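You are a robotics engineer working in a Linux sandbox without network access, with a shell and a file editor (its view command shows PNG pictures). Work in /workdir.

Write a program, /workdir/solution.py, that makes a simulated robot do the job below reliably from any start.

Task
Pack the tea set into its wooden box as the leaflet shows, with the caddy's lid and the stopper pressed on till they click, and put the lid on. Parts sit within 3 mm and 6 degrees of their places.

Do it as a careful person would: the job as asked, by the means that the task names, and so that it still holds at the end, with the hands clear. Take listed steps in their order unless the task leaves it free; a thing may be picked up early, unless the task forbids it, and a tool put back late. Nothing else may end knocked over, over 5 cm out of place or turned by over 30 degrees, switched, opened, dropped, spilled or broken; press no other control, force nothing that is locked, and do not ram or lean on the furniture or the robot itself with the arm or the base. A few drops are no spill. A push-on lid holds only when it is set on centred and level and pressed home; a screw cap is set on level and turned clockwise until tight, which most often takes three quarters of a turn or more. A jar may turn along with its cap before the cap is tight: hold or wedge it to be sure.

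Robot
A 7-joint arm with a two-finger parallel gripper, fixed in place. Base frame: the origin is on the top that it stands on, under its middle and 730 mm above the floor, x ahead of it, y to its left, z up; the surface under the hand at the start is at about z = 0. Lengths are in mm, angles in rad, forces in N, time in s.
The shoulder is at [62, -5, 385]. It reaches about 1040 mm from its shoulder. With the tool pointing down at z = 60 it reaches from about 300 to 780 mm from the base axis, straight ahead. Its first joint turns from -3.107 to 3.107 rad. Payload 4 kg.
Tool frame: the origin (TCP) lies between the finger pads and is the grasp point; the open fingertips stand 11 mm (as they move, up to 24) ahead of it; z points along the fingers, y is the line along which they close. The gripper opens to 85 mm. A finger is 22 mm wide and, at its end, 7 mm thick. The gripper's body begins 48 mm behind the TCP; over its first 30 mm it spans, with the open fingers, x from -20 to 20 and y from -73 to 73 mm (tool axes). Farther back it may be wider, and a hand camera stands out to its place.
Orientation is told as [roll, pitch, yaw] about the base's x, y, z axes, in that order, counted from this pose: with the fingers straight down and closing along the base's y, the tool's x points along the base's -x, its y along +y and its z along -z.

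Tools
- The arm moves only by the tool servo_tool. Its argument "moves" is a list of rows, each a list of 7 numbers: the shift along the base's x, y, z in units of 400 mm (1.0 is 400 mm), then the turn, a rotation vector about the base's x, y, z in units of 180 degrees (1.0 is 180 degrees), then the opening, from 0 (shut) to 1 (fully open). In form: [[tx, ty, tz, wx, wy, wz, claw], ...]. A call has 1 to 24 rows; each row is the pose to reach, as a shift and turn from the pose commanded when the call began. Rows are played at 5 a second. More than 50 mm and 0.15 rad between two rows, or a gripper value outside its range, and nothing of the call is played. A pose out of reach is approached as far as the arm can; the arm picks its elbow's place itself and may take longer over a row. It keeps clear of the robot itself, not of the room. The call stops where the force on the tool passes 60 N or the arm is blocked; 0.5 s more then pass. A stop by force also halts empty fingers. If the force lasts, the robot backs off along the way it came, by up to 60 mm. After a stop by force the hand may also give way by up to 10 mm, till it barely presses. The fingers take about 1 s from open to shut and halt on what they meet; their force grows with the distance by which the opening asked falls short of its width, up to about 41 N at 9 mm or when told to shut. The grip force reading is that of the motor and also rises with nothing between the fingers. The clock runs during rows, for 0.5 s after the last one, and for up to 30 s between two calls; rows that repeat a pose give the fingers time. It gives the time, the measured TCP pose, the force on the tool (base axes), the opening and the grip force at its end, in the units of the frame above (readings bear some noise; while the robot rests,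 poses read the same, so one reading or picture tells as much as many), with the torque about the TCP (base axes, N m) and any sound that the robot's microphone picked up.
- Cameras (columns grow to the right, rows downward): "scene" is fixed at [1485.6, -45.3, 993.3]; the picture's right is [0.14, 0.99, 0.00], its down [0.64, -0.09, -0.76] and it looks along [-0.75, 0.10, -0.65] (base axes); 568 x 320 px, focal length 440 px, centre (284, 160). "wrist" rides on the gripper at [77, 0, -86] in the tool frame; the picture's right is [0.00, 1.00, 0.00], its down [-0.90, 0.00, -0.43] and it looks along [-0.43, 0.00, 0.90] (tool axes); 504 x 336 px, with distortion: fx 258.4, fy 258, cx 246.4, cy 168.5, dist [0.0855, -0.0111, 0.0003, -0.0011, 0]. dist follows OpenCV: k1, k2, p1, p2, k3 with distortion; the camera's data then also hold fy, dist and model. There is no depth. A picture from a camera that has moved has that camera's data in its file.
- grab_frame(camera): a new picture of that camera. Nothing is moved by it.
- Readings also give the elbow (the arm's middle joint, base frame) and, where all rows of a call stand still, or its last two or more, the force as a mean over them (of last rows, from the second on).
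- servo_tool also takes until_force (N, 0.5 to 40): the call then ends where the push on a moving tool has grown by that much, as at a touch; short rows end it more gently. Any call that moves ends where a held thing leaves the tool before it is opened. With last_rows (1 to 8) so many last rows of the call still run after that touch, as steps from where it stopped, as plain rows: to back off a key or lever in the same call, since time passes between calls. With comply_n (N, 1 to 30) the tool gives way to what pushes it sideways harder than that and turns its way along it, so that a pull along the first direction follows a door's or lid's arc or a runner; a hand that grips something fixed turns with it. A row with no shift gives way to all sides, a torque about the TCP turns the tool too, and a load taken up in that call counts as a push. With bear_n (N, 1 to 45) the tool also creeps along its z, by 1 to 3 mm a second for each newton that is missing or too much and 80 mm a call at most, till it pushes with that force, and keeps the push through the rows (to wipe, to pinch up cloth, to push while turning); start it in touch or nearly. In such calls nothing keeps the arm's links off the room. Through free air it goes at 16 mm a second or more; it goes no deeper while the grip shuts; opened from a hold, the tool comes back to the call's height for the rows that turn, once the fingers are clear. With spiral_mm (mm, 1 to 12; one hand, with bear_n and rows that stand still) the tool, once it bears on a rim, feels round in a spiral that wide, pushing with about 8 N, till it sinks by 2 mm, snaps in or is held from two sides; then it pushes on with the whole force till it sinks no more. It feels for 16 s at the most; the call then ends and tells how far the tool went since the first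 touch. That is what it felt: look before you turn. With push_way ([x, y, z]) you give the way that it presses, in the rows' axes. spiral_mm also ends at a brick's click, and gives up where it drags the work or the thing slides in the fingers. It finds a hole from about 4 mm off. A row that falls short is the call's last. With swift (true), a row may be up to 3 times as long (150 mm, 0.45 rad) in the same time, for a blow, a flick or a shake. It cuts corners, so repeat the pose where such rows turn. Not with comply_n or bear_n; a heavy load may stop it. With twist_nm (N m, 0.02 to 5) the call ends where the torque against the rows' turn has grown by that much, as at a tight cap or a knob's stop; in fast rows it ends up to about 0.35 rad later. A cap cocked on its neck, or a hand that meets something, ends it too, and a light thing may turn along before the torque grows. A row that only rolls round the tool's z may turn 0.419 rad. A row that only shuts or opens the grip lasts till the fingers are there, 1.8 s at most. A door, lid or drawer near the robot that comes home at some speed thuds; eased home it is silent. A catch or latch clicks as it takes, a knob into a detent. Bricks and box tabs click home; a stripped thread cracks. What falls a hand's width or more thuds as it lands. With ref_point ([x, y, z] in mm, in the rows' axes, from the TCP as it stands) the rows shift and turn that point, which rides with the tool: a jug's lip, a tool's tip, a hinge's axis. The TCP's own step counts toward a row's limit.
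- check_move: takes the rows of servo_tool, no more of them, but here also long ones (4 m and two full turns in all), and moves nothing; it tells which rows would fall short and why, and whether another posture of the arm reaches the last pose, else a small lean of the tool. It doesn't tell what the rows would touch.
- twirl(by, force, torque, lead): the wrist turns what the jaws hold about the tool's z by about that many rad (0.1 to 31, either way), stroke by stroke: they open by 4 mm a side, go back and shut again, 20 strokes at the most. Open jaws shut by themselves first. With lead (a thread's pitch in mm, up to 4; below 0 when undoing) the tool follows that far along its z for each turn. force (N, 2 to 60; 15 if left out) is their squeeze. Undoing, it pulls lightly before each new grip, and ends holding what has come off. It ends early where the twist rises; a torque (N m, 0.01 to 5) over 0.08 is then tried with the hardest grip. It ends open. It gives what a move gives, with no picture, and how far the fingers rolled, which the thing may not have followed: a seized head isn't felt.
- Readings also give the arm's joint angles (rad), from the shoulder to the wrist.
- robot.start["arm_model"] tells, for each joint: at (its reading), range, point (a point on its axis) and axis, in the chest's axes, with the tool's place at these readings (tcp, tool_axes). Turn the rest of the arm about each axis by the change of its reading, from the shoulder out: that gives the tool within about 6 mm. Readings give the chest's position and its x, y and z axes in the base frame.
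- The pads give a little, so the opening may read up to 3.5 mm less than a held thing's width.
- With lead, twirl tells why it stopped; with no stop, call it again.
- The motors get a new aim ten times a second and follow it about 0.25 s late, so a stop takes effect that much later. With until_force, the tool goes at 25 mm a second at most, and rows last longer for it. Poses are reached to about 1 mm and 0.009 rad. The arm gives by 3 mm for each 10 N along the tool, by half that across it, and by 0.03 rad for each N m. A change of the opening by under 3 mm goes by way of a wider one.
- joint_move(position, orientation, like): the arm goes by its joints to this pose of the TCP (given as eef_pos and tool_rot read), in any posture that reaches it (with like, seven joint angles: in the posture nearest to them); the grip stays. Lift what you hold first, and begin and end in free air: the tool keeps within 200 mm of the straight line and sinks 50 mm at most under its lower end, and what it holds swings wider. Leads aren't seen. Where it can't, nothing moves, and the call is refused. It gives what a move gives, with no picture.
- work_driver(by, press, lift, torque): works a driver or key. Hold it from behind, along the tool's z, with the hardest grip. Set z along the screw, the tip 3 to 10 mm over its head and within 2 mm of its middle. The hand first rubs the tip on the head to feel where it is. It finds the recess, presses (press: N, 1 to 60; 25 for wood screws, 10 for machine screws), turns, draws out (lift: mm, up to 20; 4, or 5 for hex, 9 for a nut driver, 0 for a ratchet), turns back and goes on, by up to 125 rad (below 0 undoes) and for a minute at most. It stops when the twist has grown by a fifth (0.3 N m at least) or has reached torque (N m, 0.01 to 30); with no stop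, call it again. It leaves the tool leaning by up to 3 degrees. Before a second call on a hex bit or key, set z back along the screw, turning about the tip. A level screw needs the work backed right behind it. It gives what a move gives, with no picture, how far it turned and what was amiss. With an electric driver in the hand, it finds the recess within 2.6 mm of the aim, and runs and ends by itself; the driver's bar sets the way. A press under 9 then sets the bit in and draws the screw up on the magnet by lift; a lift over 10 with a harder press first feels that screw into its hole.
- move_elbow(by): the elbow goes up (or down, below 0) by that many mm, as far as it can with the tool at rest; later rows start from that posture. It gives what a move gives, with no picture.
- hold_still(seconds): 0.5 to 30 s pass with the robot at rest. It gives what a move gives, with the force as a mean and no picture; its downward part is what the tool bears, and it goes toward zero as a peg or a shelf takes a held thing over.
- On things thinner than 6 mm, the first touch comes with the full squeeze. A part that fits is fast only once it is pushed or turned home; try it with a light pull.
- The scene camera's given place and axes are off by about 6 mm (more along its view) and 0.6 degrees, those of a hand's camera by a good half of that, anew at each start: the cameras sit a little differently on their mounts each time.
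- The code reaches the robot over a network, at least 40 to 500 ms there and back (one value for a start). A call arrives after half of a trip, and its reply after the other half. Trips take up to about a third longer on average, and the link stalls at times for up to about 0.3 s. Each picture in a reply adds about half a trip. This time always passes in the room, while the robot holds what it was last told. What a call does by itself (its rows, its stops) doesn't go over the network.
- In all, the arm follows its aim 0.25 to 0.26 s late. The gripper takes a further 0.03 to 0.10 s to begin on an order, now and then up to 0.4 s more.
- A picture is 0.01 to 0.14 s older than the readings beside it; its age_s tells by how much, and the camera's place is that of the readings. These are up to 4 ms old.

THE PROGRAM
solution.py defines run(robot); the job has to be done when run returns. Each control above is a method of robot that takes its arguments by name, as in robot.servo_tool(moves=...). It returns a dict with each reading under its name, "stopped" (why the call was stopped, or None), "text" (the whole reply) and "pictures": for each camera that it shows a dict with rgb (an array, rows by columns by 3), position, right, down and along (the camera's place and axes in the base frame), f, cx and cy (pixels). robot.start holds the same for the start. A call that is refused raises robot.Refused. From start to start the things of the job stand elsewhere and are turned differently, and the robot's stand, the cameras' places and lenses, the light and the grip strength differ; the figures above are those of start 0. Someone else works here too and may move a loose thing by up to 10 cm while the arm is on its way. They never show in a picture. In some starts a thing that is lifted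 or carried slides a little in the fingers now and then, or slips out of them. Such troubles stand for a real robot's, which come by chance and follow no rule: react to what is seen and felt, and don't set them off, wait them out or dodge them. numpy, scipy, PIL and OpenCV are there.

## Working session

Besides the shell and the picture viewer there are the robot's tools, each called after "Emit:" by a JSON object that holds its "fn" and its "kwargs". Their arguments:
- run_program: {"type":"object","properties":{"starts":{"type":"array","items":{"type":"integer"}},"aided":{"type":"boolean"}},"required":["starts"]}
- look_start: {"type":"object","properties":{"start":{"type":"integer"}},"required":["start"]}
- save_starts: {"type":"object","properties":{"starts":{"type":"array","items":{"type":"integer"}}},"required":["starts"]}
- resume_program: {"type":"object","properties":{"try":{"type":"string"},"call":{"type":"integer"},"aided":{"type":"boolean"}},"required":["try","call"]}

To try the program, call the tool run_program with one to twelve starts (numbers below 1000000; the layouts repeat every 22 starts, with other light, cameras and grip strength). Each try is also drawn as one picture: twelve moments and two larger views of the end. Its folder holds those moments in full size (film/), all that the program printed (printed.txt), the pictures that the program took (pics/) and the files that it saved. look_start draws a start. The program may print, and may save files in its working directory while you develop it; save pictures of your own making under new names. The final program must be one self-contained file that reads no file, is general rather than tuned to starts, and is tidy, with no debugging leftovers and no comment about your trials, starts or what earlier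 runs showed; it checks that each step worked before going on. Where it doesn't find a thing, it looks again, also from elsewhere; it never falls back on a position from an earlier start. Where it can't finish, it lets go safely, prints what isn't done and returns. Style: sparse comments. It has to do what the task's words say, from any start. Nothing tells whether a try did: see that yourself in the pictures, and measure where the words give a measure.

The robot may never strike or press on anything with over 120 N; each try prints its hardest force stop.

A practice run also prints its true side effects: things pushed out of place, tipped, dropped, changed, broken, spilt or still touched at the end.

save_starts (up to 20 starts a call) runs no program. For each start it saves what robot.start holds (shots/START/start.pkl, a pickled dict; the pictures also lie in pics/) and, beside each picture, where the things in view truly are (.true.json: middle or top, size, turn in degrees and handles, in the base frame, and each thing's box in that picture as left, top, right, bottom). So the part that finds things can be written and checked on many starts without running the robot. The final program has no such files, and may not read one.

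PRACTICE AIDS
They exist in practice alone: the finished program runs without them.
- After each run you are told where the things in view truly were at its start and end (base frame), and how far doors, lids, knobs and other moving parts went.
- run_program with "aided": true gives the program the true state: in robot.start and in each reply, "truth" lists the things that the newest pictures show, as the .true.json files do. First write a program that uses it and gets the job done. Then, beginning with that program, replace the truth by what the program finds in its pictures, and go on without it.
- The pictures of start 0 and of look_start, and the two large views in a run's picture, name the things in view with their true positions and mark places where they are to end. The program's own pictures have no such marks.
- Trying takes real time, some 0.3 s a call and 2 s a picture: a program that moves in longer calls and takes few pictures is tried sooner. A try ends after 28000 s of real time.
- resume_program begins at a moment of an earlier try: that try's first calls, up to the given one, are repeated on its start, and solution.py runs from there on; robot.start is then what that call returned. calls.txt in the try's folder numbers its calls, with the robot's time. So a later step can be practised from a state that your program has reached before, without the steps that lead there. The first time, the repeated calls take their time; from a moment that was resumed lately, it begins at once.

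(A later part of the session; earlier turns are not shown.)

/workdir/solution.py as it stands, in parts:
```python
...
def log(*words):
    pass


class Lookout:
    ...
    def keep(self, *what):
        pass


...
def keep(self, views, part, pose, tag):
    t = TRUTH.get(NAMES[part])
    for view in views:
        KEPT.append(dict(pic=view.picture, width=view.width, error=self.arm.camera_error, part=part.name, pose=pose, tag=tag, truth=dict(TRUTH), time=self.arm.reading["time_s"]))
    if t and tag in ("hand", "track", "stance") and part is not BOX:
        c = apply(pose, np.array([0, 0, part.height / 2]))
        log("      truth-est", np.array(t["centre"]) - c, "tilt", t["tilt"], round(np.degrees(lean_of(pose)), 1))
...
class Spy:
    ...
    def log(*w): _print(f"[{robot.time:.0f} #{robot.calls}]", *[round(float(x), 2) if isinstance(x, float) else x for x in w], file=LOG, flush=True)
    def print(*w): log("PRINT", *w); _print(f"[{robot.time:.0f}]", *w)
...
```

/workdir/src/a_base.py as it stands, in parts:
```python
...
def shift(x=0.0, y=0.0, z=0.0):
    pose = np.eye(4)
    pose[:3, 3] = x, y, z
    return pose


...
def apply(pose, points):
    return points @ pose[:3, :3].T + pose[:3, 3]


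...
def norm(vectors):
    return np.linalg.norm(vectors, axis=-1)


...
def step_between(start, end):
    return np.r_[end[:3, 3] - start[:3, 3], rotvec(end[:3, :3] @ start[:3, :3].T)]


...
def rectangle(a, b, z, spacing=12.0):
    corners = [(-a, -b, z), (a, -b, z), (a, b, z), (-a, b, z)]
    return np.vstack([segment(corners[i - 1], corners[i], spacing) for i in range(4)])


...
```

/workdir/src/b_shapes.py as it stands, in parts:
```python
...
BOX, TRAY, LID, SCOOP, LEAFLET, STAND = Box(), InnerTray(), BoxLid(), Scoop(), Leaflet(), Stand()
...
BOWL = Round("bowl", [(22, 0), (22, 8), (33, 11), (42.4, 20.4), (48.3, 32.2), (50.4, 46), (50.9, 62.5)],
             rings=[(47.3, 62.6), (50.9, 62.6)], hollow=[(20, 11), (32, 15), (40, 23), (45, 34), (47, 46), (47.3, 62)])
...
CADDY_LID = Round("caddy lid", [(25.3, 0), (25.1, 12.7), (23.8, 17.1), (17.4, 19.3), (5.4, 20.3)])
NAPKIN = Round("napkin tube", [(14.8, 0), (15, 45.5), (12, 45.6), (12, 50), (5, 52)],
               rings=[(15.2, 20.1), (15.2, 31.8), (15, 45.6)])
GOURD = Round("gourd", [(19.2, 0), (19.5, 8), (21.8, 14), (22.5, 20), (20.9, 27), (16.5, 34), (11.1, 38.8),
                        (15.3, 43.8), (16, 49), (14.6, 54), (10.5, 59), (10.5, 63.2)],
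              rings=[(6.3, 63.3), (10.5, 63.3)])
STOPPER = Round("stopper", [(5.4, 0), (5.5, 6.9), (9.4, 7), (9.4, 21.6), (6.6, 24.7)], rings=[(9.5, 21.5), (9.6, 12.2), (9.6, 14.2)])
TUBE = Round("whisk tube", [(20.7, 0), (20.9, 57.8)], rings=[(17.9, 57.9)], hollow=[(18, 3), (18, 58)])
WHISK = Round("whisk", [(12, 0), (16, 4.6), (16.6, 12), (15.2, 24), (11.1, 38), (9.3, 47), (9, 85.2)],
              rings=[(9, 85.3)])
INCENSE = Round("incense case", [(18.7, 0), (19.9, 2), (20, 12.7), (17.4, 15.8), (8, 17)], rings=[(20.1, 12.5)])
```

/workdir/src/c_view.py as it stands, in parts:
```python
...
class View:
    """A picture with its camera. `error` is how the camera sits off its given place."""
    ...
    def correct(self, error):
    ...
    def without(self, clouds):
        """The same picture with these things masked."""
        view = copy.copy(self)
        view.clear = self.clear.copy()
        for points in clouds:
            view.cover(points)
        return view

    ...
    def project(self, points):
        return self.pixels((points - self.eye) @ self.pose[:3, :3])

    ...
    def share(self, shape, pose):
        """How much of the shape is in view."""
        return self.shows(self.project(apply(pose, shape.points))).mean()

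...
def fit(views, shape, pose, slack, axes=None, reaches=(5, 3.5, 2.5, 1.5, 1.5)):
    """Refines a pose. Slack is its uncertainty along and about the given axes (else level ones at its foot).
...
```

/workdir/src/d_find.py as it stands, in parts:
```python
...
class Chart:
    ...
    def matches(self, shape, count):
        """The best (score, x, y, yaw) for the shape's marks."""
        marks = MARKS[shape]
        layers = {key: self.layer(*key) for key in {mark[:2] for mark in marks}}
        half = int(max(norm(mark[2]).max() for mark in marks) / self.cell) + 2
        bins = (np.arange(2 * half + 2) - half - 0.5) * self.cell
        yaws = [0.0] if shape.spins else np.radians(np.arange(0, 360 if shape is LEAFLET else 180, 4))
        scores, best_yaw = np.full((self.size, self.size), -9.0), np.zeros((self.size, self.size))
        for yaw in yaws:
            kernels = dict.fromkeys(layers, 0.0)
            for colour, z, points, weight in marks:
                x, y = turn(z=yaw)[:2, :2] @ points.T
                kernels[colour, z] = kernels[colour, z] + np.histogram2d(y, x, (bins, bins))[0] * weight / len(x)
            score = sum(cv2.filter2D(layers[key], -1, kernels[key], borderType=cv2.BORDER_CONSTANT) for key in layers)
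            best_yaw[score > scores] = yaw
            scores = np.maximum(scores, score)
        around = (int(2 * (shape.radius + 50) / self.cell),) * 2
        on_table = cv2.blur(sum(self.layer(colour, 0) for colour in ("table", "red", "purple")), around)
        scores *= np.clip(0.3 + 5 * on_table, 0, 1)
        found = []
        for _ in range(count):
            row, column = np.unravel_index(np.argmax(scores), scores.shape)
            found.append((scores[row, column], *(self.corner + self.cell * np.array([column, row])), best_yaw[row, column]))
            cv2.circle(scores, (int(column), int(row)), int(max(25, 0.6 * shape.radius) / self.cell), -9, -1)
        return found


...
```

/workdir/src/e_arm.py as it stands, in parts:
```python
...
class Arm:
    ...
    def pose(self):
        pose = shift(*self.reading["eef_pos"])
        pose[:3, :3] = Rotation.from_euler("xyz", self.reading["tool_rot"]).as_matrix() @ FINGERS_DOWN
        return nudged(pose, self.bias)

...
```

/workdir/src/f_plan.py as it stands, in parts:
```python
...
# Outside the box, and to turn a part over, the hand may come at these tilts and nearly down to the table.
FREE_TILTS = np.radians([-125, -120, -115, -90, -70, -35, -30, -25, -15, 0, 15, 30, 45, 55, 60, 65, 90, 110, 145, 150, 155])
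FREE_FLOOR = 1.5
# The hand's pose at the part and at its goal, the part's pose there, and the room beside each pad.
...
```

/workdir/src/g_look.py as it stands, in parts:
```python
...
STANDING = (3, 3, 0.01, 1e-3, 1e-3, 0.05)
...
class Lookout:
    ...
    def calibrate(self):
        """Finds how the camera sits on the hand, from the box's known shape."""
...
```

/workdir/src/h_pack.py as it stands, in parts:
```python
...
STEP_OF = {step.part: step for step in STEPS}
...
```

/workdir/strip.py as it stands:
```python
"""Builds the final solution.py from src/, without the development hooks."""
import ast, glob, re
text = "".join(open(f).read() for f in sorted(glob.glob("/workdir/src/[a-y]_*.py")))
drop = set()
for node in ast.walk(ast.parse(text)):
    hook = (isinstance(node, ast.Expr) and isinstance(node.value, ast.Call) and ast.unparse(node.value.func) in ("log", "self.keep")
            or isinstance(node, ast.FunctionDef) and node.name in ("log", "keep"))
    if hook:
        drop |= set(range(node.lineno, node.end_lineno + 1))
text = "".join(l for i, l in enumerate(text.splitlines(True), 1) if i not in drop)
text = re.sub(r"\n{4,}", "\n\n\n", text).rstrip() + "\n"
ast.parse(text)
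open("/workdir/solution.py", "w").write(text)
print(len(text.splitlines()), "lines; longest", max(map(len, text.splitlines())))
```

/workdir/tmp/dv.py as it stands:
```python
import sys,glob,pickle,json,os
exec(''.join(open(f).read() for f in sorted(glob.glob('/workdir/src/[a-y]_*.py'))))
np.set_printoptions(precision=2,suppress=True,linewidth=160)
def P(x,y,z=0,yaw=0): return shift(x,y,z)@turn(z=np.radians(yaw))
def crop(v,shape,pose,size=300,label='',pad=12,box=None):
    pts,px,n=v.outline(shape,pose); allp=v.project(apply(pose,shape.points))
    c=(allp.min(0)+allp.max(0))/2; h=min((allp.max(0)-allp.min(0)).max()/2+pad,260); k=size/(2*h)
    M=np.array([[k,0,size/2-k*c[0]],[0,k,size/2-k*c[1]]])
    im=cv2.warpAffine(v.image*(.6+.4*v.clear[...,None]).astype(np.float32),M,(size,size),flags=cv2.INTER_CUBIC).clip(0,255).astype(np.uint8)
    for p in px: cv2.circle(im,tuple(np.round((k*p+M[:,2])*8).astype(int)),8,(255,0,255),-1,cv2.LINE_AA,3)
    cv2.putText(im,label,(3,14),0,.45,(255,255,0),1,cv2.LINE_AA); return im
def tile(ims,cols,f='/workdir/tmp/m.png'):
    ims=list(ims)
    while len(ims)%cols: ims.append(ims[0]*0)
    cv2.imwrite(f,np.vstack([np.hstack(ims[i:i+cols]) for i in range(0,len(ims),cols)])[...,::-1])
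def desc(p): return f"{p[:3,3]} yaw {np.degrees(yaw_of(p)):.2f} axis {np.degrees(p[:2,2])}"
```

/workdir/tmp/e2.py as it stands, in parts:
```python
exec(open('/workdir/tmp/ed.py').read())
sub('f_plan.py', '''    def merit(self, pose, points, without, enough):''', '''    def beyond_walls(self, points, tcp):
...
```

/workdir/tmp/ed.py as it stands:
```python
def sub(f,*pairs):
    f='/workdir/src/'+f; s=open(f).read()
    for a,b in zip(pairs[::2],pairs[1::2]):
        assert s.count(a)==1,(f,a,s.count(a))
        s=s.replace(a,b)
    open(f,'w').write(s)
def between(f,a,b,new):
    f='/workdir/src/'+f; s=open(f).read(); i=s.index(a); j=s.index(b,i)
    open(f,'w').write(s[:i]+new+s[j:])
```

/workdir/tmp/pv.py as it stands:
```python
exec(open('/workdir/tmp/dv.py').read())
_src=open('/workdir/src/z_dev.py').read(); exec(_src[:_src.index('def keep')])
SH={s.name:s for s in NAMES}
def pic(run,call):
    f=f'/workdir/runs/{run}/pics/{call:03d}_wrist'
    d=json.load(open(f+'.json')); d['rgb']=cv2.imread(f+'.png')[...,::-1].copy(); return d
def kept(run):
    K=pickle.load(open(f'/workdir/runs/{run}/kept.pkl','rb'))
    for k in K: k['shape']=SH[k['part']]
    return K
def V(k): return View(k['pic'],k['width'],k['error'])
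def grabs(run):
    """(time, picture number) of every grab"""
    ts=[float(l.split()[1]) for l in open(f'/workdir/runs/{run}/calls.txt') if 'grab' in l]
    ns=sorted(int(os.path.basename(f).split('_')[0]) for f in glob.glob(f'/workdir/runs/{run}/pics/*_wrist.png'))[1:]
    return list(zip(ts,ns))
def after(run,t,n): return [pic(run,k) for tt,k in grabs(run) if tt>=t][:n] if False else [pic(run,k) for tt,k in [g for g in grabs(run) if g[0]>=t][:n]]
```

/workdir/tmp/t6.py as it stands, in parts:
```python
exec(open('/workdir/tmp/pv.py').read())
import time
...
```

```bash
cd /workdir && python3 strip.py && awk 'length>120{print FILENAME": "FNR": "length}' src/[a-y]_*.py && cat > tmp/lint.py <<'EOF'
import ast,re
src=open('/workdir/solution.py').read(); tree=ast.parse(src)
words=re.findall(r'[A-Za-z_]\w*',src)
from collections import Counter
C=Counter(words)
for n in ast.walk(tree):
    if isinstance(n,(ast.FunctionDef,ast.ClassDef)) and C[n.name]<2: print('unused def',n.name)
    if isinstance(n,ast.Name) and isinstance(n.ctx,ast.Store) and C[n.id]<2: print('unused name',n.id,n.lineno)
    if isinstance(n,ast.Attribute) and isinstance(n.ctx,ast.Store) and C[n.attr]<2: print('unused attr',n.attr,n.lineno)
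    if isinstance(n,ast.FunctionDef):
        st={x.id for x in ast.walk(n) if isinstance(x,ast.Name) and isinstance(x.ctx,ast.Store)}|{a.arg for a in n.args.args}
        ld={x.id for x in ast.walk(n) if isinstance(x,ast.Name) and isinstance(x.ctx,ast.Load)}
        if st-ld-{'_','self'}: print('unused local',n.name,st-ld-{'_','self'})
import builtins,importlib.util
sp=importlib.util.spec_from_file_location('s','/workdir/solution.py'); m=importlib.util.module_from_spec(sp); sp.loader.exec_module(m)
def check(fn,outer):
    loc=outer|{x.id for x in ast.walk(fn) if isinstance(x,ast.Name) and isinstance(x.ctx,ast.Store)}|{x.arg for x in ast.walk(fn) if isinstance(x,ast.arg)}|{x.name for x in ast.walk(fn) if isinstance(x,(ast.FunctionDef,ast.ExceptHandler))}
    for x in ast.walk(fn):
        if isinstance(x,ast.Name) and x.id not in loc and not hasattr(m,x.id) and not hasattr(builtins,x.id): print('undefined',x.id,x.lineno)
for n in ast.walk(tree):
    if isinstance(n,ast.FunctionDef) and n.col_offset<=4 and n.name not in('link','worth'): check(n,set())
for w in ('truth','open(','pickle','log(','keep(','while '):
    for i,l in enumerate(src.splitlines(),1):
        if w in l: print(w,i,l.strip()[:110])
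EOF
python3 tmp/lint.py
```

```text
1906 lines; longest 133
src/b_shapes.py: 191: 133
src/d_find.py: 108: 124
src/f_plan.py: 26: 124
src/h_pack.py: 116: 142
src/h_pack.py: 126: 128
src/h_pack.py: 245: 122
unused local edges {'eye'}
unused local edges {'eye'}
log( 363 red, green, blue = cv2.split(np.log(self.image + 12))
while  812 """A path on which the wrist circles the base while the hand's twist changes by that much."""
while  845 while at < marks[-1]:
while  1211 while choices and len(chosen) < count:
```

```bash
cd /workdir && cat > tmp/e3.py <<'EOF'
exec(open('/workdir/tmp/ed.py').read())
sub('b_shapes.py', '(6.6, 24.7)], rings=[(9.5, 21.5)', '(6.6, 24.7)],\n                rings=[(9.5, 21.5)')
sub('d_find.py', '''            found.append((scores[row, column], *(self.corner + self.cell * np.array([column, row])), best_yaw[row, column]))
''', '''            x, y = self.corner + self.cell * np.array([column, row])
            found.append((scores[row, column], x, y, best_yaw[row, column]))
''')
sub('f_plan.py', '30, 45, 55, 60, 65, 90, 110, 145, 150, 155])', '30, 45, 55, 60, 65,\n                         90, 110, 145, 150, 155])')
EOF
python3 tmp/e3.py && python3 strip.py && python3 tmp/lint.py && cp solution.py old/final_025.py
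```

```text
1909 lines; longest 120
unused local edges {'eye'}
unused local edges {'eye'}
log( 364 red, green, blue = cv2.split(np.log(self.image + 12))
while  814 """A path on which the wrist circles the base while the hand's twist changes by that much."""
while  847 while at < marks[-1]:
while  1214 while choices and len(chosen) < count:
```

Emit:
{"fn": "run_program", "kwargs": {"starts": [51,58,46,48,49,50,53,56,57,59,61,63]}}

```text
start 51: the program ran to its end; ended at 1045 s after 630 calls; force stops 0; side effects: none; picture: runs/025_start51/film.png
truly, at the start (base frame, mm): wooden tea set box middle [401.0, 119.0, 67.0], turned 134.0 degrees; black lacquer caddy middle [833.0, -145.0, 21.0], turned -114.0 degrees; blue and white napkin tube middle [596.0, 197.0, 26.0], turned 71.0 degrees; pale inner tray middle [296.0, 463.0, 17.0], turned 131.0 degrees; green sweets gourd middle [769.0, 52.0, 36.0], turned 5.0 degrees; brown whisk tube middle [646.0, 92.0, 33.0], turned -156.0 degrees; travel tea bowl middle [691.0, -101.0, 35.0], turned 135.0 degrees; small bamboo whisk middle [487.0, 372.0, 43.0], turned 94.0 degrees; bamboo tea scoop middle [574.0, -126.0, 17.0], turned 135.0 degrees; wooden box lid middle [155.0, 338.0, 21.0], turned 131.0 degrees; yellow incense case middle [543.0, 163.0, 9.0], turned 158.0 degrees; black caddy lid middle [564.0, 5.0, 14.0], turned 135.0 degrees; straw stopper middle [510.0, 273.0, 13.0], turned -45.0 degrees; red lid tray middle [221.0, 397.0, 7.0], turned 131.0 degrees
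truly, at the end (base frame, mm): wooden tea set box middle [401.0, 119.0, 67.0], turned 134.0 degrees; wooden box lid middle [401.0, 118.0, 145.0], turned 134.0 degrees; red utensil tray middle [666.0, -34.0, 7.0], turned 135.0 degrees
The tea set is packed and the lid is on.

start 58: the program ran to its end; ended at 1079 s after 706 calls; force stops 0; side effects: none; picture: runs/025_start58/film.png
truly, at the start (base frame, mm): wooden tea set box middle [402.0, 217.0, 67.0], turned -136.0 degrees; black lacquer caddy middle [277.0, 69.0, 21.0], turned -129.0 degrees; blue and white napkin tube middle [782.0, -85.0, 26.0], turned 36.0 degrees; pale inner tray middle [276.0, 492.0, 17.0], turned 133.0 degrees; green sweets gourd middle [459.0, 401.0, 32.0], turned 24.0 degrees; brown whisk tube middle [715.0, 109.0, 33.0], turned 76.0 degrees; travel tea bowl middle [661.0, -78.0, 35.0], turned 137.0 degrees; small bamboo whisk middle [716.0, -7.0, 47.0], turned 166.0 degrees; bamboo tea scoop middle [545.0, -107.0, 17.0], turned 137.0 degrees; wooden box lid middle [137.0, 365.0, 21.0], turned 133.0 degrees; yellow incense case middle [612.0, 43.0, 13.0], turned 163.0 degrees; black caddy lid middle [509.0, 14.0, 14.0], turned 104.0 degrees; straw stopper middle [609.0, 229.0, 13.0], turned -121.0 degrees; tea set leaflet middle [320.0, -200.0, 133.0], turned 136.0 degrees; red utensil tray middle [634.0, -12.0, 7.0], turned 137.0 degrees
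truly, at the end (base frame, mm): wooden tea set box middle [402.0, 217.0, 67.0], turned -136.0 degrees; wooden box lid middle [402.0, 217.0, 145.0], turned 44.0 degrees; red lid tray middle [202.0, 425.0, 7.0], turned 133.0 degrees
The tea set is packed and the lid is on.

start 46: the program ran to its end; ended at 919 s after 615 calls; force stops 0; side effects: none; picture: runs/025_start46/film.png
truly, at the start (base frame, mm): wooden tea set box middle [350.0, 149.0, 67.0], turned 138.0 degrees; black lacquer caddy middle [475.0, 232.0, 21.0], turned -83.0 degrees; blue and white napkin tube middle [880.0, -22.0, 26.0], turned 62.0 degrees; pale inner tray middle [266.0, 505.0, 17.0], turned 132.0 degrees; green sweets gourd middle [530.0, 289.0, 32.0], turned 38.0 degrees; brown whisk tube middle [714.0, 93.0, 33.0], turned 44.0 degrees; travel tea bowl middle [663.0, -87.0, 35.0], turned 171.0 degrees; small bamboo whisk middle [658.0, 64.0, 47.0], turned -18.0 degrees; bamboo tea scoop middle [539.0, -91.0, 17.0], turned 135.0 degrees; wooden box lid middle [125.0, 380.0, 21.0], turned 132.0 degrees; yellow incense case middle [604.0, 13.0, 13.0], turned -48.0 degrees; black caddy lid middle [537.0, -16.0, 14.0], turned -53.0 degrees; straw stopper middle [450.0, -21.0, 17.0], turned -171.0 degrees; red utensil tray middle [631.0, 2.0, 7.0], turned 135.0 degrees; tea set leaflet middle [335.0, -212.0, 133.0], turned 142.0 degrees
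truly, at the end (base frame, mm): wooden tea set box middle [351.0, 149.0, 67.0], turned 138.0 degrees; wooden box lid middle [351.0, 148.0, 145.0], turned 138.0 degrees
The tea set is packed and the lid is on.

start 48: the program ran to its end; ended at 920 s after 654 calls; force stops 0; side effects: none; picture: runs/025_start48/film.png
truly, at the start (base frame, mm): wooden tea set box middle [421.0, 68.0, 67.0], turned 125.0 degrees; black lacquer caddy middle [592.0, 140.0, 21.0], turned 130.0 degrees; blue and white napkin tube middle [919.0, -149.0, 26.0], turned -59.0 degrees; pale inner tray middle [349.0, 422.0, 17.0], turned 134.0 degrees; green sweets gourd middle [777.0, 32.0, 36.0], turned -147.0 degrees; brown whisk tube middle [667.0, 201.0, 29.0], turned 115.0 degrees; travel tea bowl middle [726.0, -136.0, 35.0], turned 135.0 degrees; small bamboo whisk middle [686.0, 68.0, 47.0], turned 130.0 degrees; bamboo tea scoop middle [610.0, -161.0, 17.0], turned 135.0 degrees; wooden box lid middle [215.0, 290.0, 21.0], turned 134.0 degrees; yellow incense case middle [661.0, 9.0, 13.0], turned -175.0 degrees; black caddy lid middle [570.0, 235.0, 10.0], turned 79.0 degrees; straw stopper middle [911.0, -13.0, 13.0], turned 43.0 degrees; red utensil tray middle [701.0, -69.0, 7.0], turned 135.0 degrees; tea set leaflet middle [389.0, -267.0, 133.0], turned 134.0 degrees
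truly, at the end (base frame, mm): wooden tea set box middle [421.0, 68.0, 67.0], turned 125.0 degrees; wooden box lid middle [421.0, 67.0, 145.0], turned 125.0 degrees; red utensil tray middle [701.0, -69.0, 7.0], turned 135.0 degrees; tea set leaflet middle [389.0, -267.0, 133.0], turned 134.0 degrees
The tea set is packed and the lid is on.

start 49: the program ran to its end; ended at 948 s after 643 calls; force stops 0; side effects: none; picture: runs/025_start49/film.png
truly, at the start (base frame, mm): wooden tea set box middle [452.0, 110.0, 67.0], turned 142.0 degrees; black lacquer caddy middle [648.0, -80.0, 25.0], turned 135.0 degrees; blue and white napkin tube middle [648.0, 120.0, 26.0], turned -137.0 degrees; pale inner tray middle [330.0, 438.0, 17.0], turned 137.0 degrees; green sweets gourd middle [580.0, 227.0, 32.0], turned -52.0 degrees; brown whisk tube middle [690.0, 179.0, 29.0], turned 12.0 degrees; travel tea bowl middle [726.0, -136.0, 35.0], turned 135.0 degrees; small bamboo whisk middle [834.0, -181.0, 43.0], turned -155.0 degrees; bamboo tea scoop middle [610.0, -161.0, 17.0], turned 135.0 degrees; wooden box lid middle [203.0, 300.0, 21.0], turned 137.0 degrees; yellow incense case middle [673.0, 9.0, 13.0], turned 135.0 degrees; black caddy lid middle [583.0, -44.0, 14.0], turned 149.0 degrees; straw stopper middle [871.0, 45.0, 13.0], turned -98.0 degrees; red lid tray middle [262.0, 365.0, 7.0], turned 137.0 degrees
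truly, at the end (base frame, mm): wooden tea set box middle [452.0, 110.0, 67.0], turned 142.0 degrees; wooden box lid middle [452.0, 110.0, 145.0], turned 142.0 degrees; red lid tray middle [262.0, 365.0, 7.0], turned 137.0 degrees
The tea set is packed and the lid is on.

start 50: the program ran to its end; ended at 1303 s after 777 calls; force stops 0; side effects: none; picture: runs/025_start50/film.png
truly, at the start (base frame, mm): wooden tea set box middle [435.0, 264.0, 67.0], turned -119.0 degrees; black lacquer caddy middle [583.0, 104.0, 25.0], turned -178.0 degrees; blue and white napkin tube middle [761.0, 136.0, 26.0], turned 112.0 degrees; pale inner tray middle [238.0, 514.0, 17.0], turned 135.0 degrees; green sweets gourd middle [792.0, -45.0, 32.0], turned -143.0 degrees; brown whisk tube middle [695.0, -156.0, 29.0], turned 75.0 degrees; travel tea bowl middle [620.0, -30.0, 35.0], turned 135.0 degrees; small bamboo whisk middle [655.0, 62.0, 47.0], turned 135.0 degrees; bamboo tea scoop middle [504.0, -55.0, 17.0], turned 135.0 degrees; wooden box lid middle [105.0, 381.0, 21.0], turned 135.0 degrees; yellow incense case middle [706.0, 105.0, 13.0], turned -75.0 degrees; black caddy lid middle [200.0, 139.0, 10.0], turned 168.0 degrees; straw stopper middle [511.0, 45.0, 17.0], turned 77.0 degrees; red lid tray middle [167.0, 443.0, 7.0], turned 135.0 degrees
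truly, at the end (base frame, mm): wooden tea set box middle [435.0, 264.0, 67.0], turned -119.0 degrees; wooden box lid middle [435.0, 266.0, 145.0], turned 61.0 degrees; red utensil tray middle [595.0, 37.0, 7.0], turned 135.0 degrees
Trying again: a move was cut short (stopped in row 11: the held thing left the tool; the commanded pose is now the measured one).
Trying again: the stopper does not sit in its place.
The tea set is packed and the lid is on.

start 53: the program ran to its end; ended at 1072 s after 700 calls; force stops 0; side effects: none; picture: runs/025_start53/film.png
truly, at the start (base frame, mm): wooden tea set box middle [403.0, 106.0, 67.0], turned 132.0 degrees; black lacquer caddy middle [870.0, -64.0, 21.0], turned 124.0 degrees; blue and white napkin tube middle [752.0, 81.0, 30.0], turned 103.0 degrees; pale inner tray middle [311.0, 456.0, 17.0], turned 132.0 degrees; green sweets gourd middle [554.0, 183.0, 32.0], turned -99.0 degrees; brown whisk tube middle [794.0, -212.0, 29.0], turned 110.0 degrees; travel tea bowl middle [677.0, -88.0, 35.0], turned 46.0 degrees; small bamboo whisk middle [646.0, 219.0, 43.0], turned 157.0 degrees; bamboo tea scoop middle [575.0, -126.0, 17.0], turned 135.0 degrees; wooden box lid middle [172.0, 331.0, 21.0], turned 132.0 degrees; yellow incense case middle [638.0, 44.0, 13.0], turned 135.0 degrees; black caddy lid middle [561.0, 288.0, 10.0], turned 55.0 degrees; straw stopper middle [519.0, 349.0, 13.0], turned 46.0 degrees; red lid tray middle [237.0, 389.0, 7.0], turned 132.0 degrees
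truly, at the end (base frame, mm): wooden tea set box middle [403.0, 106.0, 67.0], turned 132.0 degrees; wooden box lid middle [403.0, 106.0, 145.0], turned 132.0 degrees; red utensil tray middle [666.0, -34.0, 7.0], turned 135.0 degrees; tea set leaflet middle [396.0, -233.0, 133.0], turned 137.0 degrees
Trying again: the caddy does not sit in its place.
The tea set is packed and the lid is on.

start 56: the program ran to its end; ended at 917 s after 673 calls; force stops 0; side effects: none; picture: runs/025_start56/film.png
truly, at the start (base frame, mm): wooden tea set box middle [328.0, 203.0, 67.0], turned -128.0 degrees; black lacquer caddy middle [582.0, 272.0, 21.0], turned -179.0 degrees; blue and white napkin tube middle [495.0, 328.0, 26.0], turned 41.0 degrees; pale inner tray middle [208.0, 547.0, 17.0], turned 135.0 degrees; green sweets gourd middle [423.0, 381.0, 32.0], turned 167.0 degrees; brown whisk tube middle [716.0, 114.0, 33.0], turned 78.0 degrees; travel tea bowl middle [780.0, -62.0, 31.0], turned 133.0 degrees; small bamboo whisk middle [434.0, 102.0, 43.0], turned 59.0 degrees; bamboo tea scoop middle [504.0, -55.0, 17.0], turned 135.0 degrees; wooden box lid middle [75.0, 413.0, 21.0], turned 135.0 degrees; yellow incense case middle [593.0, 101.0, 13.0], turned -110.0 degrees; black caddy lid middle [493.0, 76.0, 14.0], turned 135.0 degrees; straw stopper middle [521.0, -16.0, 17.0], turned -66.0 degrees; red utensil tray middle [595.0, 37.0, 7.0], turned 135.0 degrees; tea set leaflet middle [334.0, -186.0, 133.0], turned 131.0 degrees
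truly, at the end (base frame, mm): wooden tea set box middle [328.0, 203.0, 67.0], turned -128.0 degrees; wooden box lid middle [329.0, 203.0, 145.0], turned 52.0 degrees
The tea set is packed and the lid is on.

start 57: the program ran to its end; ended at 1170 s after 751 calls; force stops 0; side effects: none; picture: runs/025_start57/film.png
truly, at the start (base frame, mm): wooden tea set box middle [403.0, 51.0, 67.0], turned 136.0 degrees; black lacquer caddy middle [648.0, 188.0, 21.0], turned 39.0 degrees; blue and white napkin tube middle [568.0, 68.0, 26.0], turned 80.0 degrees; pale inner tray middle [334.0, 434.0, 17.0], turned 132.0 degrees; green sweets gourd middle [543.0, 176.0, 32.0], turned 55.0 degrees; brown whisk tube middle [916.0, -11.0, 29.0], turned -76.0 degrees; travel tea bowl middle [711.0, -125.0, 35.0], turned -26.0 degrees; small bamboo whisk middle [687.0, -247.0, 47.0], turned 52.0 degrees; bamboo tea scoop middle [610.0, -162.0, 17.0], turned 135.0 degrees; wooden box lid middle [195.0, 307.0, 21.0], turned 132.0 degrees; yellow incense case middle [444.0, 271.0, 9.0], turned -8.0 degrees; black caddy lid middle [588.0, -48.0, 14.0], turned 57.0 degrees; straw stopper middle [865.0, -208.0, 13.0], turned 71.0 degrees; red utensil tray middle [701.0, -69.0, 7.0], turned 135.0 degrees; tea set leaflet middle [418.0, -298.0, 133.0], turned 140.0 degrees
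truly, at the end (base frame, mm): wooden tea set box middle [403.0, 51.0, 67.0], turned 136.0 degrees; wooden box lid middle [404.0, 50.0, 145.0], turned 136.0 degrees; red utensil tray middle [701.0, -69.0, 7.0], turned 135.0 degrees; tea set leaflet middle [418.0, -298.0, 133.0], turned 140.0 degrees
Trying again: the whisk tube slid in the fingers.
Trying again: a move was cut short (stopped in row 8: the held thing left the tool; the commanded pose is now the measured one).
Trying again: a move was cut short (stopped in row 7: the held thing left the tool; the commanded pose is now the measured one).
The tea set is packed and the lid is on.

start 59: the program ran to its end; ended at 1137 s after 701 calls; force stops 0; side effects: none; picture: runs/025_start59/film.png
truly, at the start (base frame, mm): wooden tea set box middle [433.0, 79.0, 67.0], turned 135.0 degrees; black lacquer caddy middle [637.0, 225.0, 21.0], turned -174.0 degrees; blue and white napkin tube middle [616.0, -256.0, 26.0], turned 166.0 degrees; pale inner tray middle [337.0, 419.0, 17.0], turned 137.0 degrees; green sweets gourd middle [570.0, 138.0, 32.0], turned -147.0 degrees; brown whisk tube middle [876.0, -40.0, 33.0], turned 13.0 degrees; travel tea bowl middle [822.0, -218.0, 31.0], turned 154.0 degrees; small bamboo whisk middle [627.0, -113.0, 47.0], turned 137.0 degrees; bamboo tea scoop middle [610.0, -161.0, 17.0], turned 135.0 degrees; wooden box lid middle [210.0, 281.0, 21.0], turned 137.0 degrees; yellow incense case middle [530.0, 204.0, 9.0], turned -13.0 degrees; black caddy lid middle [574.0, -48.0, 14.0], turned 60.0 degrees; straw stopper middle [648.0, 130.0, 13.0], turned 171.0 degrees; red lid tray middle [269.0, 346.0, 7.0], turned 137.0 degrees; red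 utensil tray middle [702.0, -69.0, 7.0], turned 135.0 degrees
truly, at the end (base frame, mm): wooden tea set box middle [433.0, 79.0, 67.0], turned 135.0 degrees; wooden box lid middle [432.0, 80.0, 145.0], turned 135.0 degrees; red utensil tray middle [702.0, -69.0, 7.0], turned 135.0 degrees
The tea set is packed and the lid is on.

start 61: the program ran to its end; ended at 968 s after 658 calls; force stops 0; side effects: none; picture: runs/025_start61/film.png
truly, at the start (base frame, mm): wooden tea set box middle [420.0, 63.0, 67.0], turned 130.0 degrees; black lacquer caddy middle [648.0, -80.0, 25.0], turned 135.0 degrees; blue and white napkin tube middle [774.0, 123.0, 26.0], turned -2.0 degrees; pale inner tray middle [322.0, 453.0, 17.0], turned 138.0 degrees; green sweets gourd middle [676.0, 140.0, 32.0], turned 35.0 degrees; brown whisk tube middle [808.0, -264.0, 29.0], turned 119.0 degrees; travel tea bowl middle [907.0, -115.0, 31.0], turned -49.0 degrees; small bamboo whisk middle [590.0, 166.0, 43.0], turned -129.0 degrees; bamboo tea scoop middle [610.0, -161.0, 17.0], turned 135.0 degrees; wooden box lid middle [197.0, 314.0, 21.0], turned 138.0 degrees; yellow incense case middle [769.0, -2.0, 13.0], turned -21.0 degrees; black caddy lid middle [599.0, -30.0, 14.0], turned 135.0 degrees; straw stopper middle [701.0, -52.0, 17.0], turned 111.0 degrees; tea set leaflet middle [379.0, -242.0, 133.0], turned 130.0 degrees; red utensil tray middle [701.0, -69.0, 7.0], turned 135.0 degrees
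truly, at the end (base frame, mm): wooden tea set box middle [420.0, 63.0, 67.0], turned 130.0 degrees; wooden box lid middle [420.0, 64.0, 145.0], turned 130.0 degrees; tea set leaflet middle [379.0, -242.0, 133.0], turned 130.0 degrees; red utensil tray middle [701.0, -69.0, 7.0], turned 135.0 degrees
The tea set is packed and the lid is on.

start 63: the program ran to its end; ended at 930 s after 616 calls; force stops 0; side effects: none; picture: runs/025_start63/film.png
truly, at the start (base frame, mm): wooden tea set box middle [393.0, 67.0, 67.0], turned 59.0 degrees; black lacquer caddy middle [578.0, -80.0, 25.0], turned 135.0 degrees; blue and white napkin tube middle [633.0, -230.0, 30.0], turned 141.0 degrees; pale inner tray middle [267.0, 418.0, 17.0], turned 133.0 degrees; green sweets gourd middle [596.0, 187.0, 32.0], turned -76.0 degrees; brown whisk tube middle [831.0, -176.0, 29.0], turned 93.0 degrees; travel tea bowl middle [656.0, -136.0, 35.0], turned 135.0 degrees; small bamboo whisk middle [807.0, -61.0, 47.0], turned -57.0 degrees; bamboo tea scoop middle [539.0, -161.0, 17.0], turned 135.0 degrees; wooden box lid middle [130.0, 290.0, 21.0], turned 133.0 degrees; yellow incense case middle [643.0, 11.0, 13.0], turned -168.0 degrees; black caddy lid middle [485.0, 252.0, 10.0], turned 37.0 degrees; straw stopper middle [472.0, -76.0, 17.0], turned -15.0 degrees; tea set leaflet middle [363.0, -279.0, 133.0], turned 133.0 degrees; red utensil tray middle [631.0, -69.0, 7.0], turned 135.0 degrees
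truly, at the end (base frame, mm): wooden tea set box middle [393.0, 67.0, 67.0], turned 59.0 degrees; wooden box lid middle [393.0, 66.0, 145.0], turned 59.0 degrees; red utensil tray middle [631.0, -69.0, 7.0], turned 135.0 degrees
The tea set is packed and the lid is on.
```

```bash
cd /workdir; ls runs/025_start51 runs/025_start51/pics | head -30; sed -n 1,12p runs/025_start51/calls.txt | cut -c1-250; ls runs/025_start51/pics | wc -l; cat runs/025_start51/pics/$(ls runs/025_start51/pics | grep wrist.json | sed -n 30p)
```

```text
runs/025_start51:
calls.txt
film
film.png
pics
printed.txt
solution.py

runs/025_start51/pics:
000_scene.json
000_scene.png
000_wrist.json
000_wrist.png
014_wrist.json
014_wrist.png
018_wrist.json
018_wrist.png
022_wrist.json
022_wrist.png
025_wrist.json
025_wrist.png
029_wrist.json
029_wrist.png
032_wrist.json
032_wrist.png
036_wrist.json
036_wrist.png
039_wrist.json
039_wrist.png
043_wrist.json
1 2.3 s servo_tool
2 3.3 s servo_tool
3 6.0 s joint_move
4 8.8 s joint_move
5 11.7 s joint_move
6 14.3 s joint_move
7 15.3 s servo_tool
8 15.8 s check_move
9 20.4 s servo_tool
10 24.8 s servo_tool
11 25.2 s grab_frame
12 25.7 s check_move
302
{"position": [465.7, 151.5, 194.1], "right": [0.4106, -0.911, 0.0388], "down": [-0.8867, -0.3889, 0.2501], "along": [-0.2128, -0.1371, -0.9674], "f": 258.4, "cx": 246.4, "cy": 168.5, "fy": 258.0, "dist": [0.0855, -0.0111, 0.0003, -0.0011, 0], "model": "radial", "age_s": 0.038}
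```

```bash
cd /workdir && cat > tmp/vf.py <<'EOF'
"""usage: vf.py RUN start:x,y,yaw ...  measures the packed parts in the run's own pictures, against the true box pose"""
exec(open('/workdir/tmp/pv.py').read())
def nominal(part):
    st=STEP_OF[part]; return np.array(st.place,float)+(nominal(st.base) if st.base is not BOX else 0)
LOW=[BOWL,CADDY_LID,NAPKIN,GOURD,STOPPER,TUBE,WHISK]; HIGH=[TRAY,SCOOP,INCENSE]
ims=[]
for a in sys.argv[2:]:
    st,b=a.split(':'); run=f'{sys.argv[1]}_start{st}'; x,y,yaw=map(float,b.split(',')); box=P(x,y,0,yaw)
    ns=sorted(int(os.path.basename(f).split('_')[0]) for f in glob.glob(f'/workdir/runs/{run}/pics/*_wrist.png'))[1:]
    views=[View(pic(run,n),85.) for n in ns]
    near=[v for v in views if v.share(BOX,box)>0.6 and norm(v.eye-box[:3,3])<430]
    cal=[v for v in near if fit([v],BOX,box,STANDING)[1]>0.8][:10]
    _,err,sup=calibrate(cal,box)
    for v in views: v.correct(err)
    out=[]
    for group,key in ((LOW,WHISK),(HIGH,INCENSE)):
        base=BOX
        good=[v for v in views[len(views)//2:] if v.share(key,box@shift(*nominal(key)))>0.9 and v.tool[2,3]>150 and norm(v.eye-box[:3,3])<430
              and fit([v],key,box@shift(*nominal(key)),STANDING)[1]>0.6 and fit([v],BOWL if key is WHISK else SCOOP,box@shift(*nominal(BOWL if key is WHISK else SCOOP)),STANDING)[1]>0.3]
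        good=good[-4:]
        if not good: out.append('NO VIEW'); ims.append(np.zeros((300,300,3),np.uint8)); continue
        hidden=[apply(box@shift(*nominal(p)),p.points) for p in group if p is not TRAY]
        b2,s=fit([v.without(hidden) for v in good],BOX,box,STANDING)
        for part in group:
            p0=b2@shift(*nominal(part)); vs=good
            p,s=fit(vs,part,p0,(3,3,2,1e-3,1e-3,.05),reaches=(3.5,2.5,1.5,1.5)); d=step_between(p0,p)
            out.append(f"{part.name.split()[0][:5] if part not in (CADDY_LID,TUBE,TRAY) else part.name.split()[1]} {norm(d[:2]):.1f}/{d[2]:+.1f}"+('' if part.spins else f"/{np.degrees(d[5]):.1f}d")+(f"(s{s:.2f})" if s<0.5 else ''))
        v=max(good,key=lambda v:v.share(BOX,box)-0.3*abs(v.pose[2,2]+1))
        allp=v.project(apply(box,rectangle(120,85,134)[:,:3])); c=(allp.min(0)+allp.max(0))/2; h=(allp.max(0)-allp.min(0)).max()/2; k=150/h
        im=cv2.warpAffine(v.image,np.array([[k,0,150-k*c[0]],[0,k,150-k*c[1]]]),(300,300),flags=cv2.INTER_CUBIC).clip(0,255).astype(np.uint8)
        cv2.putText(im,st,(3,16),0,.55,(255,255,0),2); ims.append(im)
    print(st,' '.join(out),flush=True)
tile(ims,6,f'/workdir/tmp/v{os.environ.get("O","")}.png')
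EOF
(O=1 timeout 560 python3 tmp/vf.py 025 51:401,119,134 58:402,217,-136 46:351,149,138 48:421,68,125 49:452,110,142 50:435,264,-119 > tmp/o1.txt 2>&1 & O=2 timeout 560 python3 tmp/vf.py 025 53:403,106,132 56:328,203,-128 57:403,51,136 59:433,79,135 61:420,63,130 63:393,67,59 > tmp/o2.txt 2>&1; wait; cat tmp/o1.txt tmp/o2.txt; python3 -c "
import cv2,numpy as np
cv2.imwrite('/workdir/tmp/m.png',np.vstack([cv2.imread(f'/workdir/tmp/v{i}.png') for i in (1,2)]))")
```

```text
Traceback (most recent call last):
  File "/workdir/tmp/vf.py", line 13, in <module>
    _,err,sup=calibrate(cal,box)
              ~~~~~~~~~^^^^^^^^^
  File "<string>", line 532, in calibrate
IndexError: list index out of range
Traceback (most recent call last):
  File "/workdir/tmp/vf.py", line 13, in <module>
    _,err,sup=calibrate(cal,box)
              ~~~~~~~~~^^^^^^^^^
  File "<string>", line 532, in calibrate
IndexError: list index out of range[ WARN:0@0.008] global loadsave.cpp:275 findDecoder imread_('/workdir/tmp/v1.png'): can't open/read file: check file path/integrity
[ WARN:0@0.008] global loadsave.cpp:275 findDecoder imread_('/workdir/tmp/v2.png'): can't open/read file: check file path/integrity
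Traceback (most recent call last):
  File "<string>", line 3, in <module>
    cv2.imwrite('/workdir/tmp/m.png',np.vstack([cv2.imread(f'/workdir/tmp/v{i}.png') for i in (1,2)]))
    ~~~~~~~~~~~^^^^^^^^^^^^^^^^^^^^^^^^^^^^^^^^^^^^^^^^^^^^^^^^^^^^^^^^^^^^^^^^^^^^^^^^^^^^^^^^^^^^^^^
cv2.error: OpenCV(4.12.0) :-1: error: (-5:Bad argument) in function 'imwrite'
> Overload resolution failed:
>  - img data type = object is not supported
>  - Expected Ptr<cv::UMat> for argument 'img'
```

View /workdir/tmp/m.png

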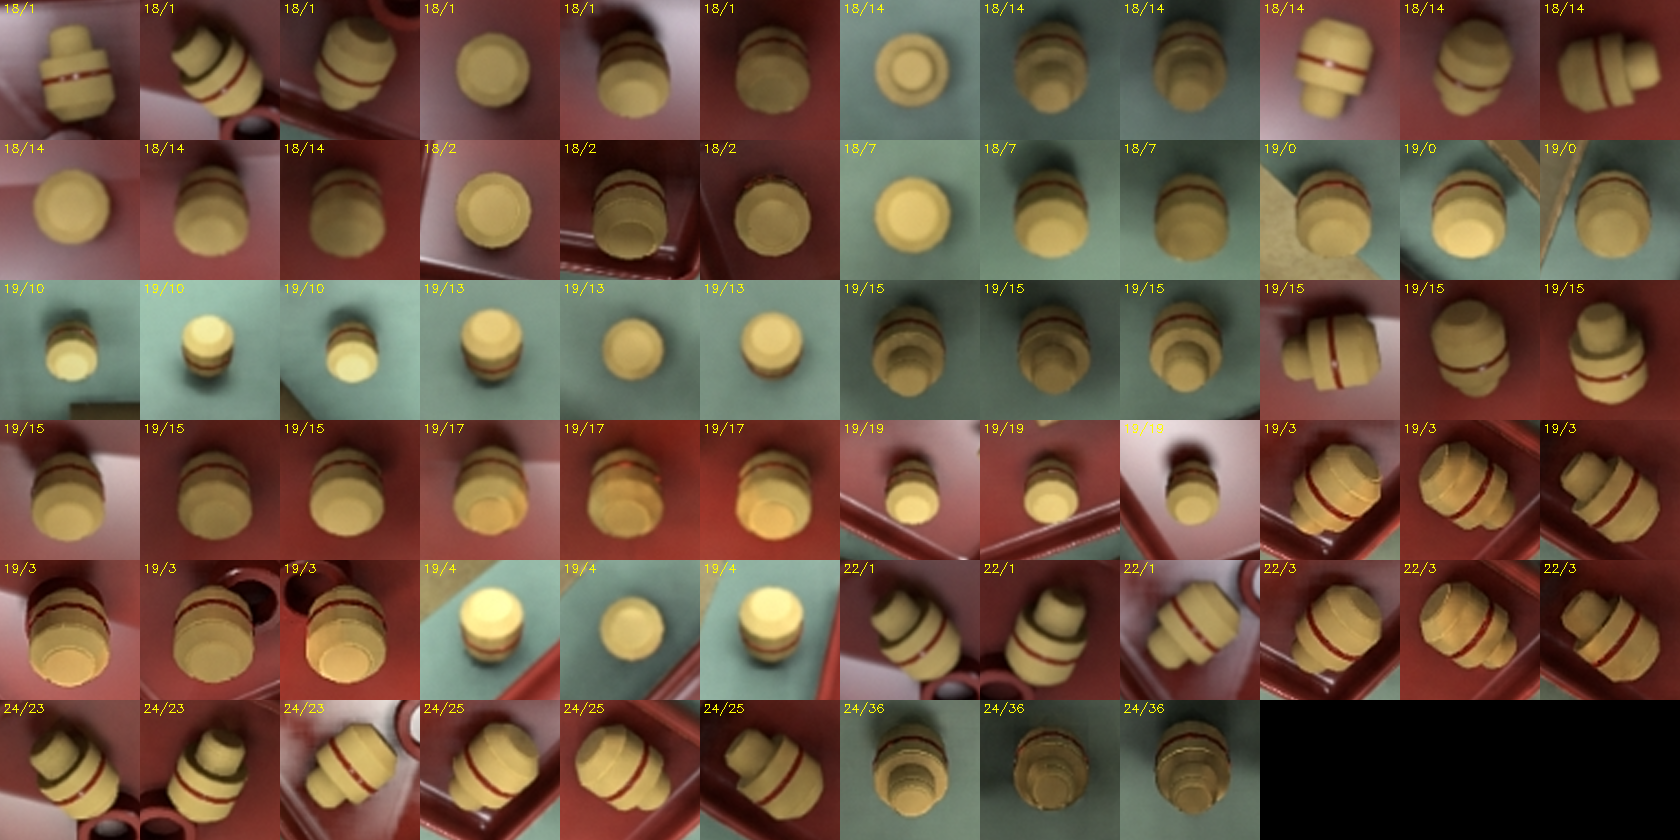

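```bash
cd /workdir && python3 - <<'EOF'
s=open('tmp/vf.py').read()
s=s.replace("""    near=[v for v in views if v.share(BOX,box)>0.6 and norm(v.eye-box[:3,3])<430]
    cal=[v for v in near if fit([v],BOX,box,STANDING)[1]>0.8][:10]
""","""    cal=[v for v in views[:22] if v.share(BOX,box)>0.5]
""").replace("    out=[]\n","    out=[f'cal{sup:.2f}']\n")
open('tmp/vf.py','w').write(s)
EOF
(O=1 timeout 560 python3 tmp/vf.py 025 51:401,119,134 58:402,217,-136 46:351,149,138 48:421,68,125 49:452,110,142 50:435,264,-119 > tmp/o1.txt 2>&1 & O=2 timeout 560 python3 tmp/vf.py 025 53:403,106,132 56:328,203,-128 57:403,51,136 59:433,79,135 61:420,63,130 63:393,67,59 > tmp/o2.txt 2>&1; wait; cat tmp/o1.txt tmp/o2.txt; python3 -c "
import cv2,numpy as np
cv2.imwrite('/workdir/tmp/m.png',np.vstack([cv2.imread(f'/workdir/tmp/v{i}.png') for i in (1,2)]))")
```

```text
51 cal0.99 bowl 0.8/+1.5 lid 0.7/+0.3 napki 1.0/+2.5 gourd 1.2/+2.2 stopp 0.9/+0.1 tube 0.5/+0.4 whisk 0.6/+1.1 tray 0.2/+0.3/0.0d scoop 1.8/+2.5/0.2d incen 0.4/-1.5
53 cal1.00 bowl 1.4/+0.3 lid 1.4/-0.3 napki 1.5/+1.5 gourd 0.8/+1.5 stopp 0.8/-0.5 tube 1.1/-0.7 whisk 1.5/-0.1 tray 0.8/-0.1/0.0d scoop 1.4/+2.7/-0.0d incen 0.2/-1.1[ WARN:0@0.014] global loadsave.cpp:275 findDecoder imread_('/workdir/tmp/v1.png'): can't open/read file: check file path/integrity
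[ WARN:0@0.014] global loadsave.cpp:275 findDecoder imread_('/workdir/tmp/v2.png'): can't open/read file: check file path/integrity
Traceback (most recent call last):
  File "<string>", line 3, in <module>
    cv2.imwrite('/workdir/tmp/m.png',np.vstack([cv2.imread(f'/workdir/tmp/v{i}.png') for i in (1,2)]))
    ~~~~~~~~~~~^^^^^^^^^^^^^^^^^^^^^^^^^^^^^^^^^^^^^^^^^^^^^^^^^^^^^^^^^^^^^^^^^^^^^^^^^^^^^^^^^^^^^^^
cv2.error: OpenCV(4.12.0) :-1: error: (-5:Bad argument) in function 'imwrite'
> Overload resolution failed:
>  - img data type = object is not supported
>  - Expected Ptr<cv::UMat> for argument 'img'
```

```bash
cd /workdir; free -m; nproc; ps aux --sort=-%cpu | head -4 | cut -c1-150; export OMP_NUM_THREADS=1 OPENBLAS_NUM_THREADS=1; time (O=1 timeout 100 python3 -X faulthandler -c "
import faulthandler,sys; faulthandler.dump_traceback_later(60,exit=True)
sys.argv=['x','025','58:402,217,-136']; exec(open('tmp/vf.py').read())")
```

```text
               total        used        free      shared  buff/cache   available
Mem:            3984         347        3662          13         196        3637
Swap:              0           0           0
2
USER       PID %CPU %MEM    VSZ   RSS TTY      STAT START   TIME COMMAND
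root        52  0.8  0.0      0     0 ?        S    Dec22   8:38 [kswapd0]
root         1  0.4  0.3  67216 13960 ?        S<Ll Dec22   4:34 /process_api --firecracker-init --addr 0.0.0.0:2024 --max-ws-buffer-size 32768 --bloc
58 cal1.00 bowl 1.4/+0.0 lid 0.1/+0.9 napki 1.3/+1.1 gourd 0.3/+2.7 stopp 0.2/-0.1 tube 1.4/-0.5 whisk 1.8/+0.1 tray 0.9/-0.0/-0.1d scoop 1.0/+2.3/-0.1d incen 0.3/+0.2
real	0m3.909s
user	0m3.137s
sys	0m0.605s
```

```bash
cd /workdir; export OMP_NUM_THREADS=1 OPENBLAS_NUM_THREADS=1; sed -i 's/^    views=\[View(pic/    views=cal=good=None; views=[View(pic/' tmp/vf.py; timeout 200 python3 tmp/vf.py 025 51:401,119,134 58:402,217,-136 46:351,149,138 48:421,68,125 49:452,110,142 50:435,264,-119 53:403,106,132 56:328,203,-128 57:403,51,136 59:433,79,135 61:420,63,130 63:393,67,59
```

```text
51 cal0.99 bowl 0.8/+1.5 lid 0.7/+0.3 napki 1.0/+2.5 gourd 1.2/+2.2 stopp 0.9/+0.1 tube 0.5/+0.4 whisk 0.6/+1.1 tray 0.2/+0.3/0.0d scoop 1.8/+2.5/0.2d incen 0.4/-1.5
58 cal1.00 bowl 1.4/+0.0 lid 0.1/+0.9 napki 1.3/+1.1 gourd 0.3/+2.7 stopp 0.2/-0.1 tube 1.4/-0.5 whisk 1.8/+0.1 tray 0.9/-0.0/-0.1d scoop 1.0/+2.3/-0.1d incen 0.3/+0.2
46 cal0.99 bowl 0.6/+0.7 lid 0.5/+0.3 napki 1.3/+1.7 gourd 0.1/+2.2 stopp 0.3/+0.3 tube 1.0/+0.0 whisk 1.5/+0.5 tray 1.0/+0.0/-0.1d scoop 2.3/+2.7/-0.1d incen 0.7/-1.1
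48 cal0.99 bowl 0.8/+0.8 lid 1.1/-0.3 napki 1.4/+2.2 gourd 1.4/+1.6 stopp 1.3/+0.1 tube 0.9/-0.0 whisk 0.7/+1.2 tray 0.1/+0.4/-0.3d scoop 0.6/+3.0/-0.6d incen 0.8/-1.4
49 cal1.00 bowl 0.9/+0.2 lid 0.4/+0.5 napki 0.2/+1.3 gourd 0.6/+2.5 stopp 0.9/+0.1 tube 1.2/-0.1 whisk 0.5/+0.2 tray 0.9/+0.1/-0.3d scoop 0.7/+3.0/-0.3d incen 1.3/+0.3
50 cal1.00 bowl 1.2/-0.3 lid 2.0/+0.8 napki 0.5/+1.1 gourd 0.8/+3.3 stopp 1.1/+0.1 tube 1.0/+0.1 whisk 2.1/+0.4 tray 0.3/+0.1/-0.2d scoop 0.5/+2.8/-0.4d incen 0.7/-0.6
53 cal1.00 bowl 1.4/+0.3 lid 1.4/-0.3 napki 1.5/+1.5 gourd 0.8/+1.5 stopp 0.8/-0.5 tube 1.1/-0.7 whisk 1.5/-0.1 tray 0.8/-0.1/0.0d scoop 1.4/+2.7/-0.0d incen 0.2/-1.1
56 cal1.00 bowl 1.2/-0.2 lid 0.9/+0.2 napki 0.9/+0.9 gourd 0.7/+1.3 stopp 0.6/-0.2 tube 0.3/-0.1 whisk 0.6/+0.2 tray 0.1/+0.3/-0.2d scoop 0.9/+2.5/-0.5d incen 0.6/-1.0
57 cal1.00 bowl 1.3/+0.5 lid 1.3/+0.3 napki 0.9/+1.3 gourd 0.5/+1.5 stopp 0.2/+0.1 tube 0.4/-0.2 whisk 0.2/+0.7 tray 0.8/+0.0/-0.2d scoop 1.1/+3.0/-0.3d incen 0.8/-1.4
59 cal0.99 bowl 1.0/+0.9 lid 0.9/+0.1 napki 0.7/+2.1 gourd 1.1/+2.7 stopp 0.9/-0.1 tube 0.3/+0.6 whisk 0.8/+0.8 tray 0.6/+0.4/0.2d scoop 0.3/+2.9/0.1d incen 0.3/-0.9
61 cal1.00 bowl 0.7/-0.1 lid 0.8/+0.3 napki 1.0/+0.6 gourd 1.0/+1.3 stopp 0.9/-0.7 tube 0.3/-0.8 whisk 0.3/-0.2 tray 0.8/-0.1/0.0d scoop 0.3/+2.5/0.1d incen 1.5/-1.5
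63 cal1.00 bowl 0.3/+0.6 lid 0.7/+0.5 napki 1.5/+0.9 gourd 0.5/+2.2 stopp 0.2/-0.4 tube 0.7/+0.2 whisk 0.9/-0.1 tray 0.8/+0.2/0.1d scoop 1.1/+3.4/0.3d incen 0.9/-0.5
```

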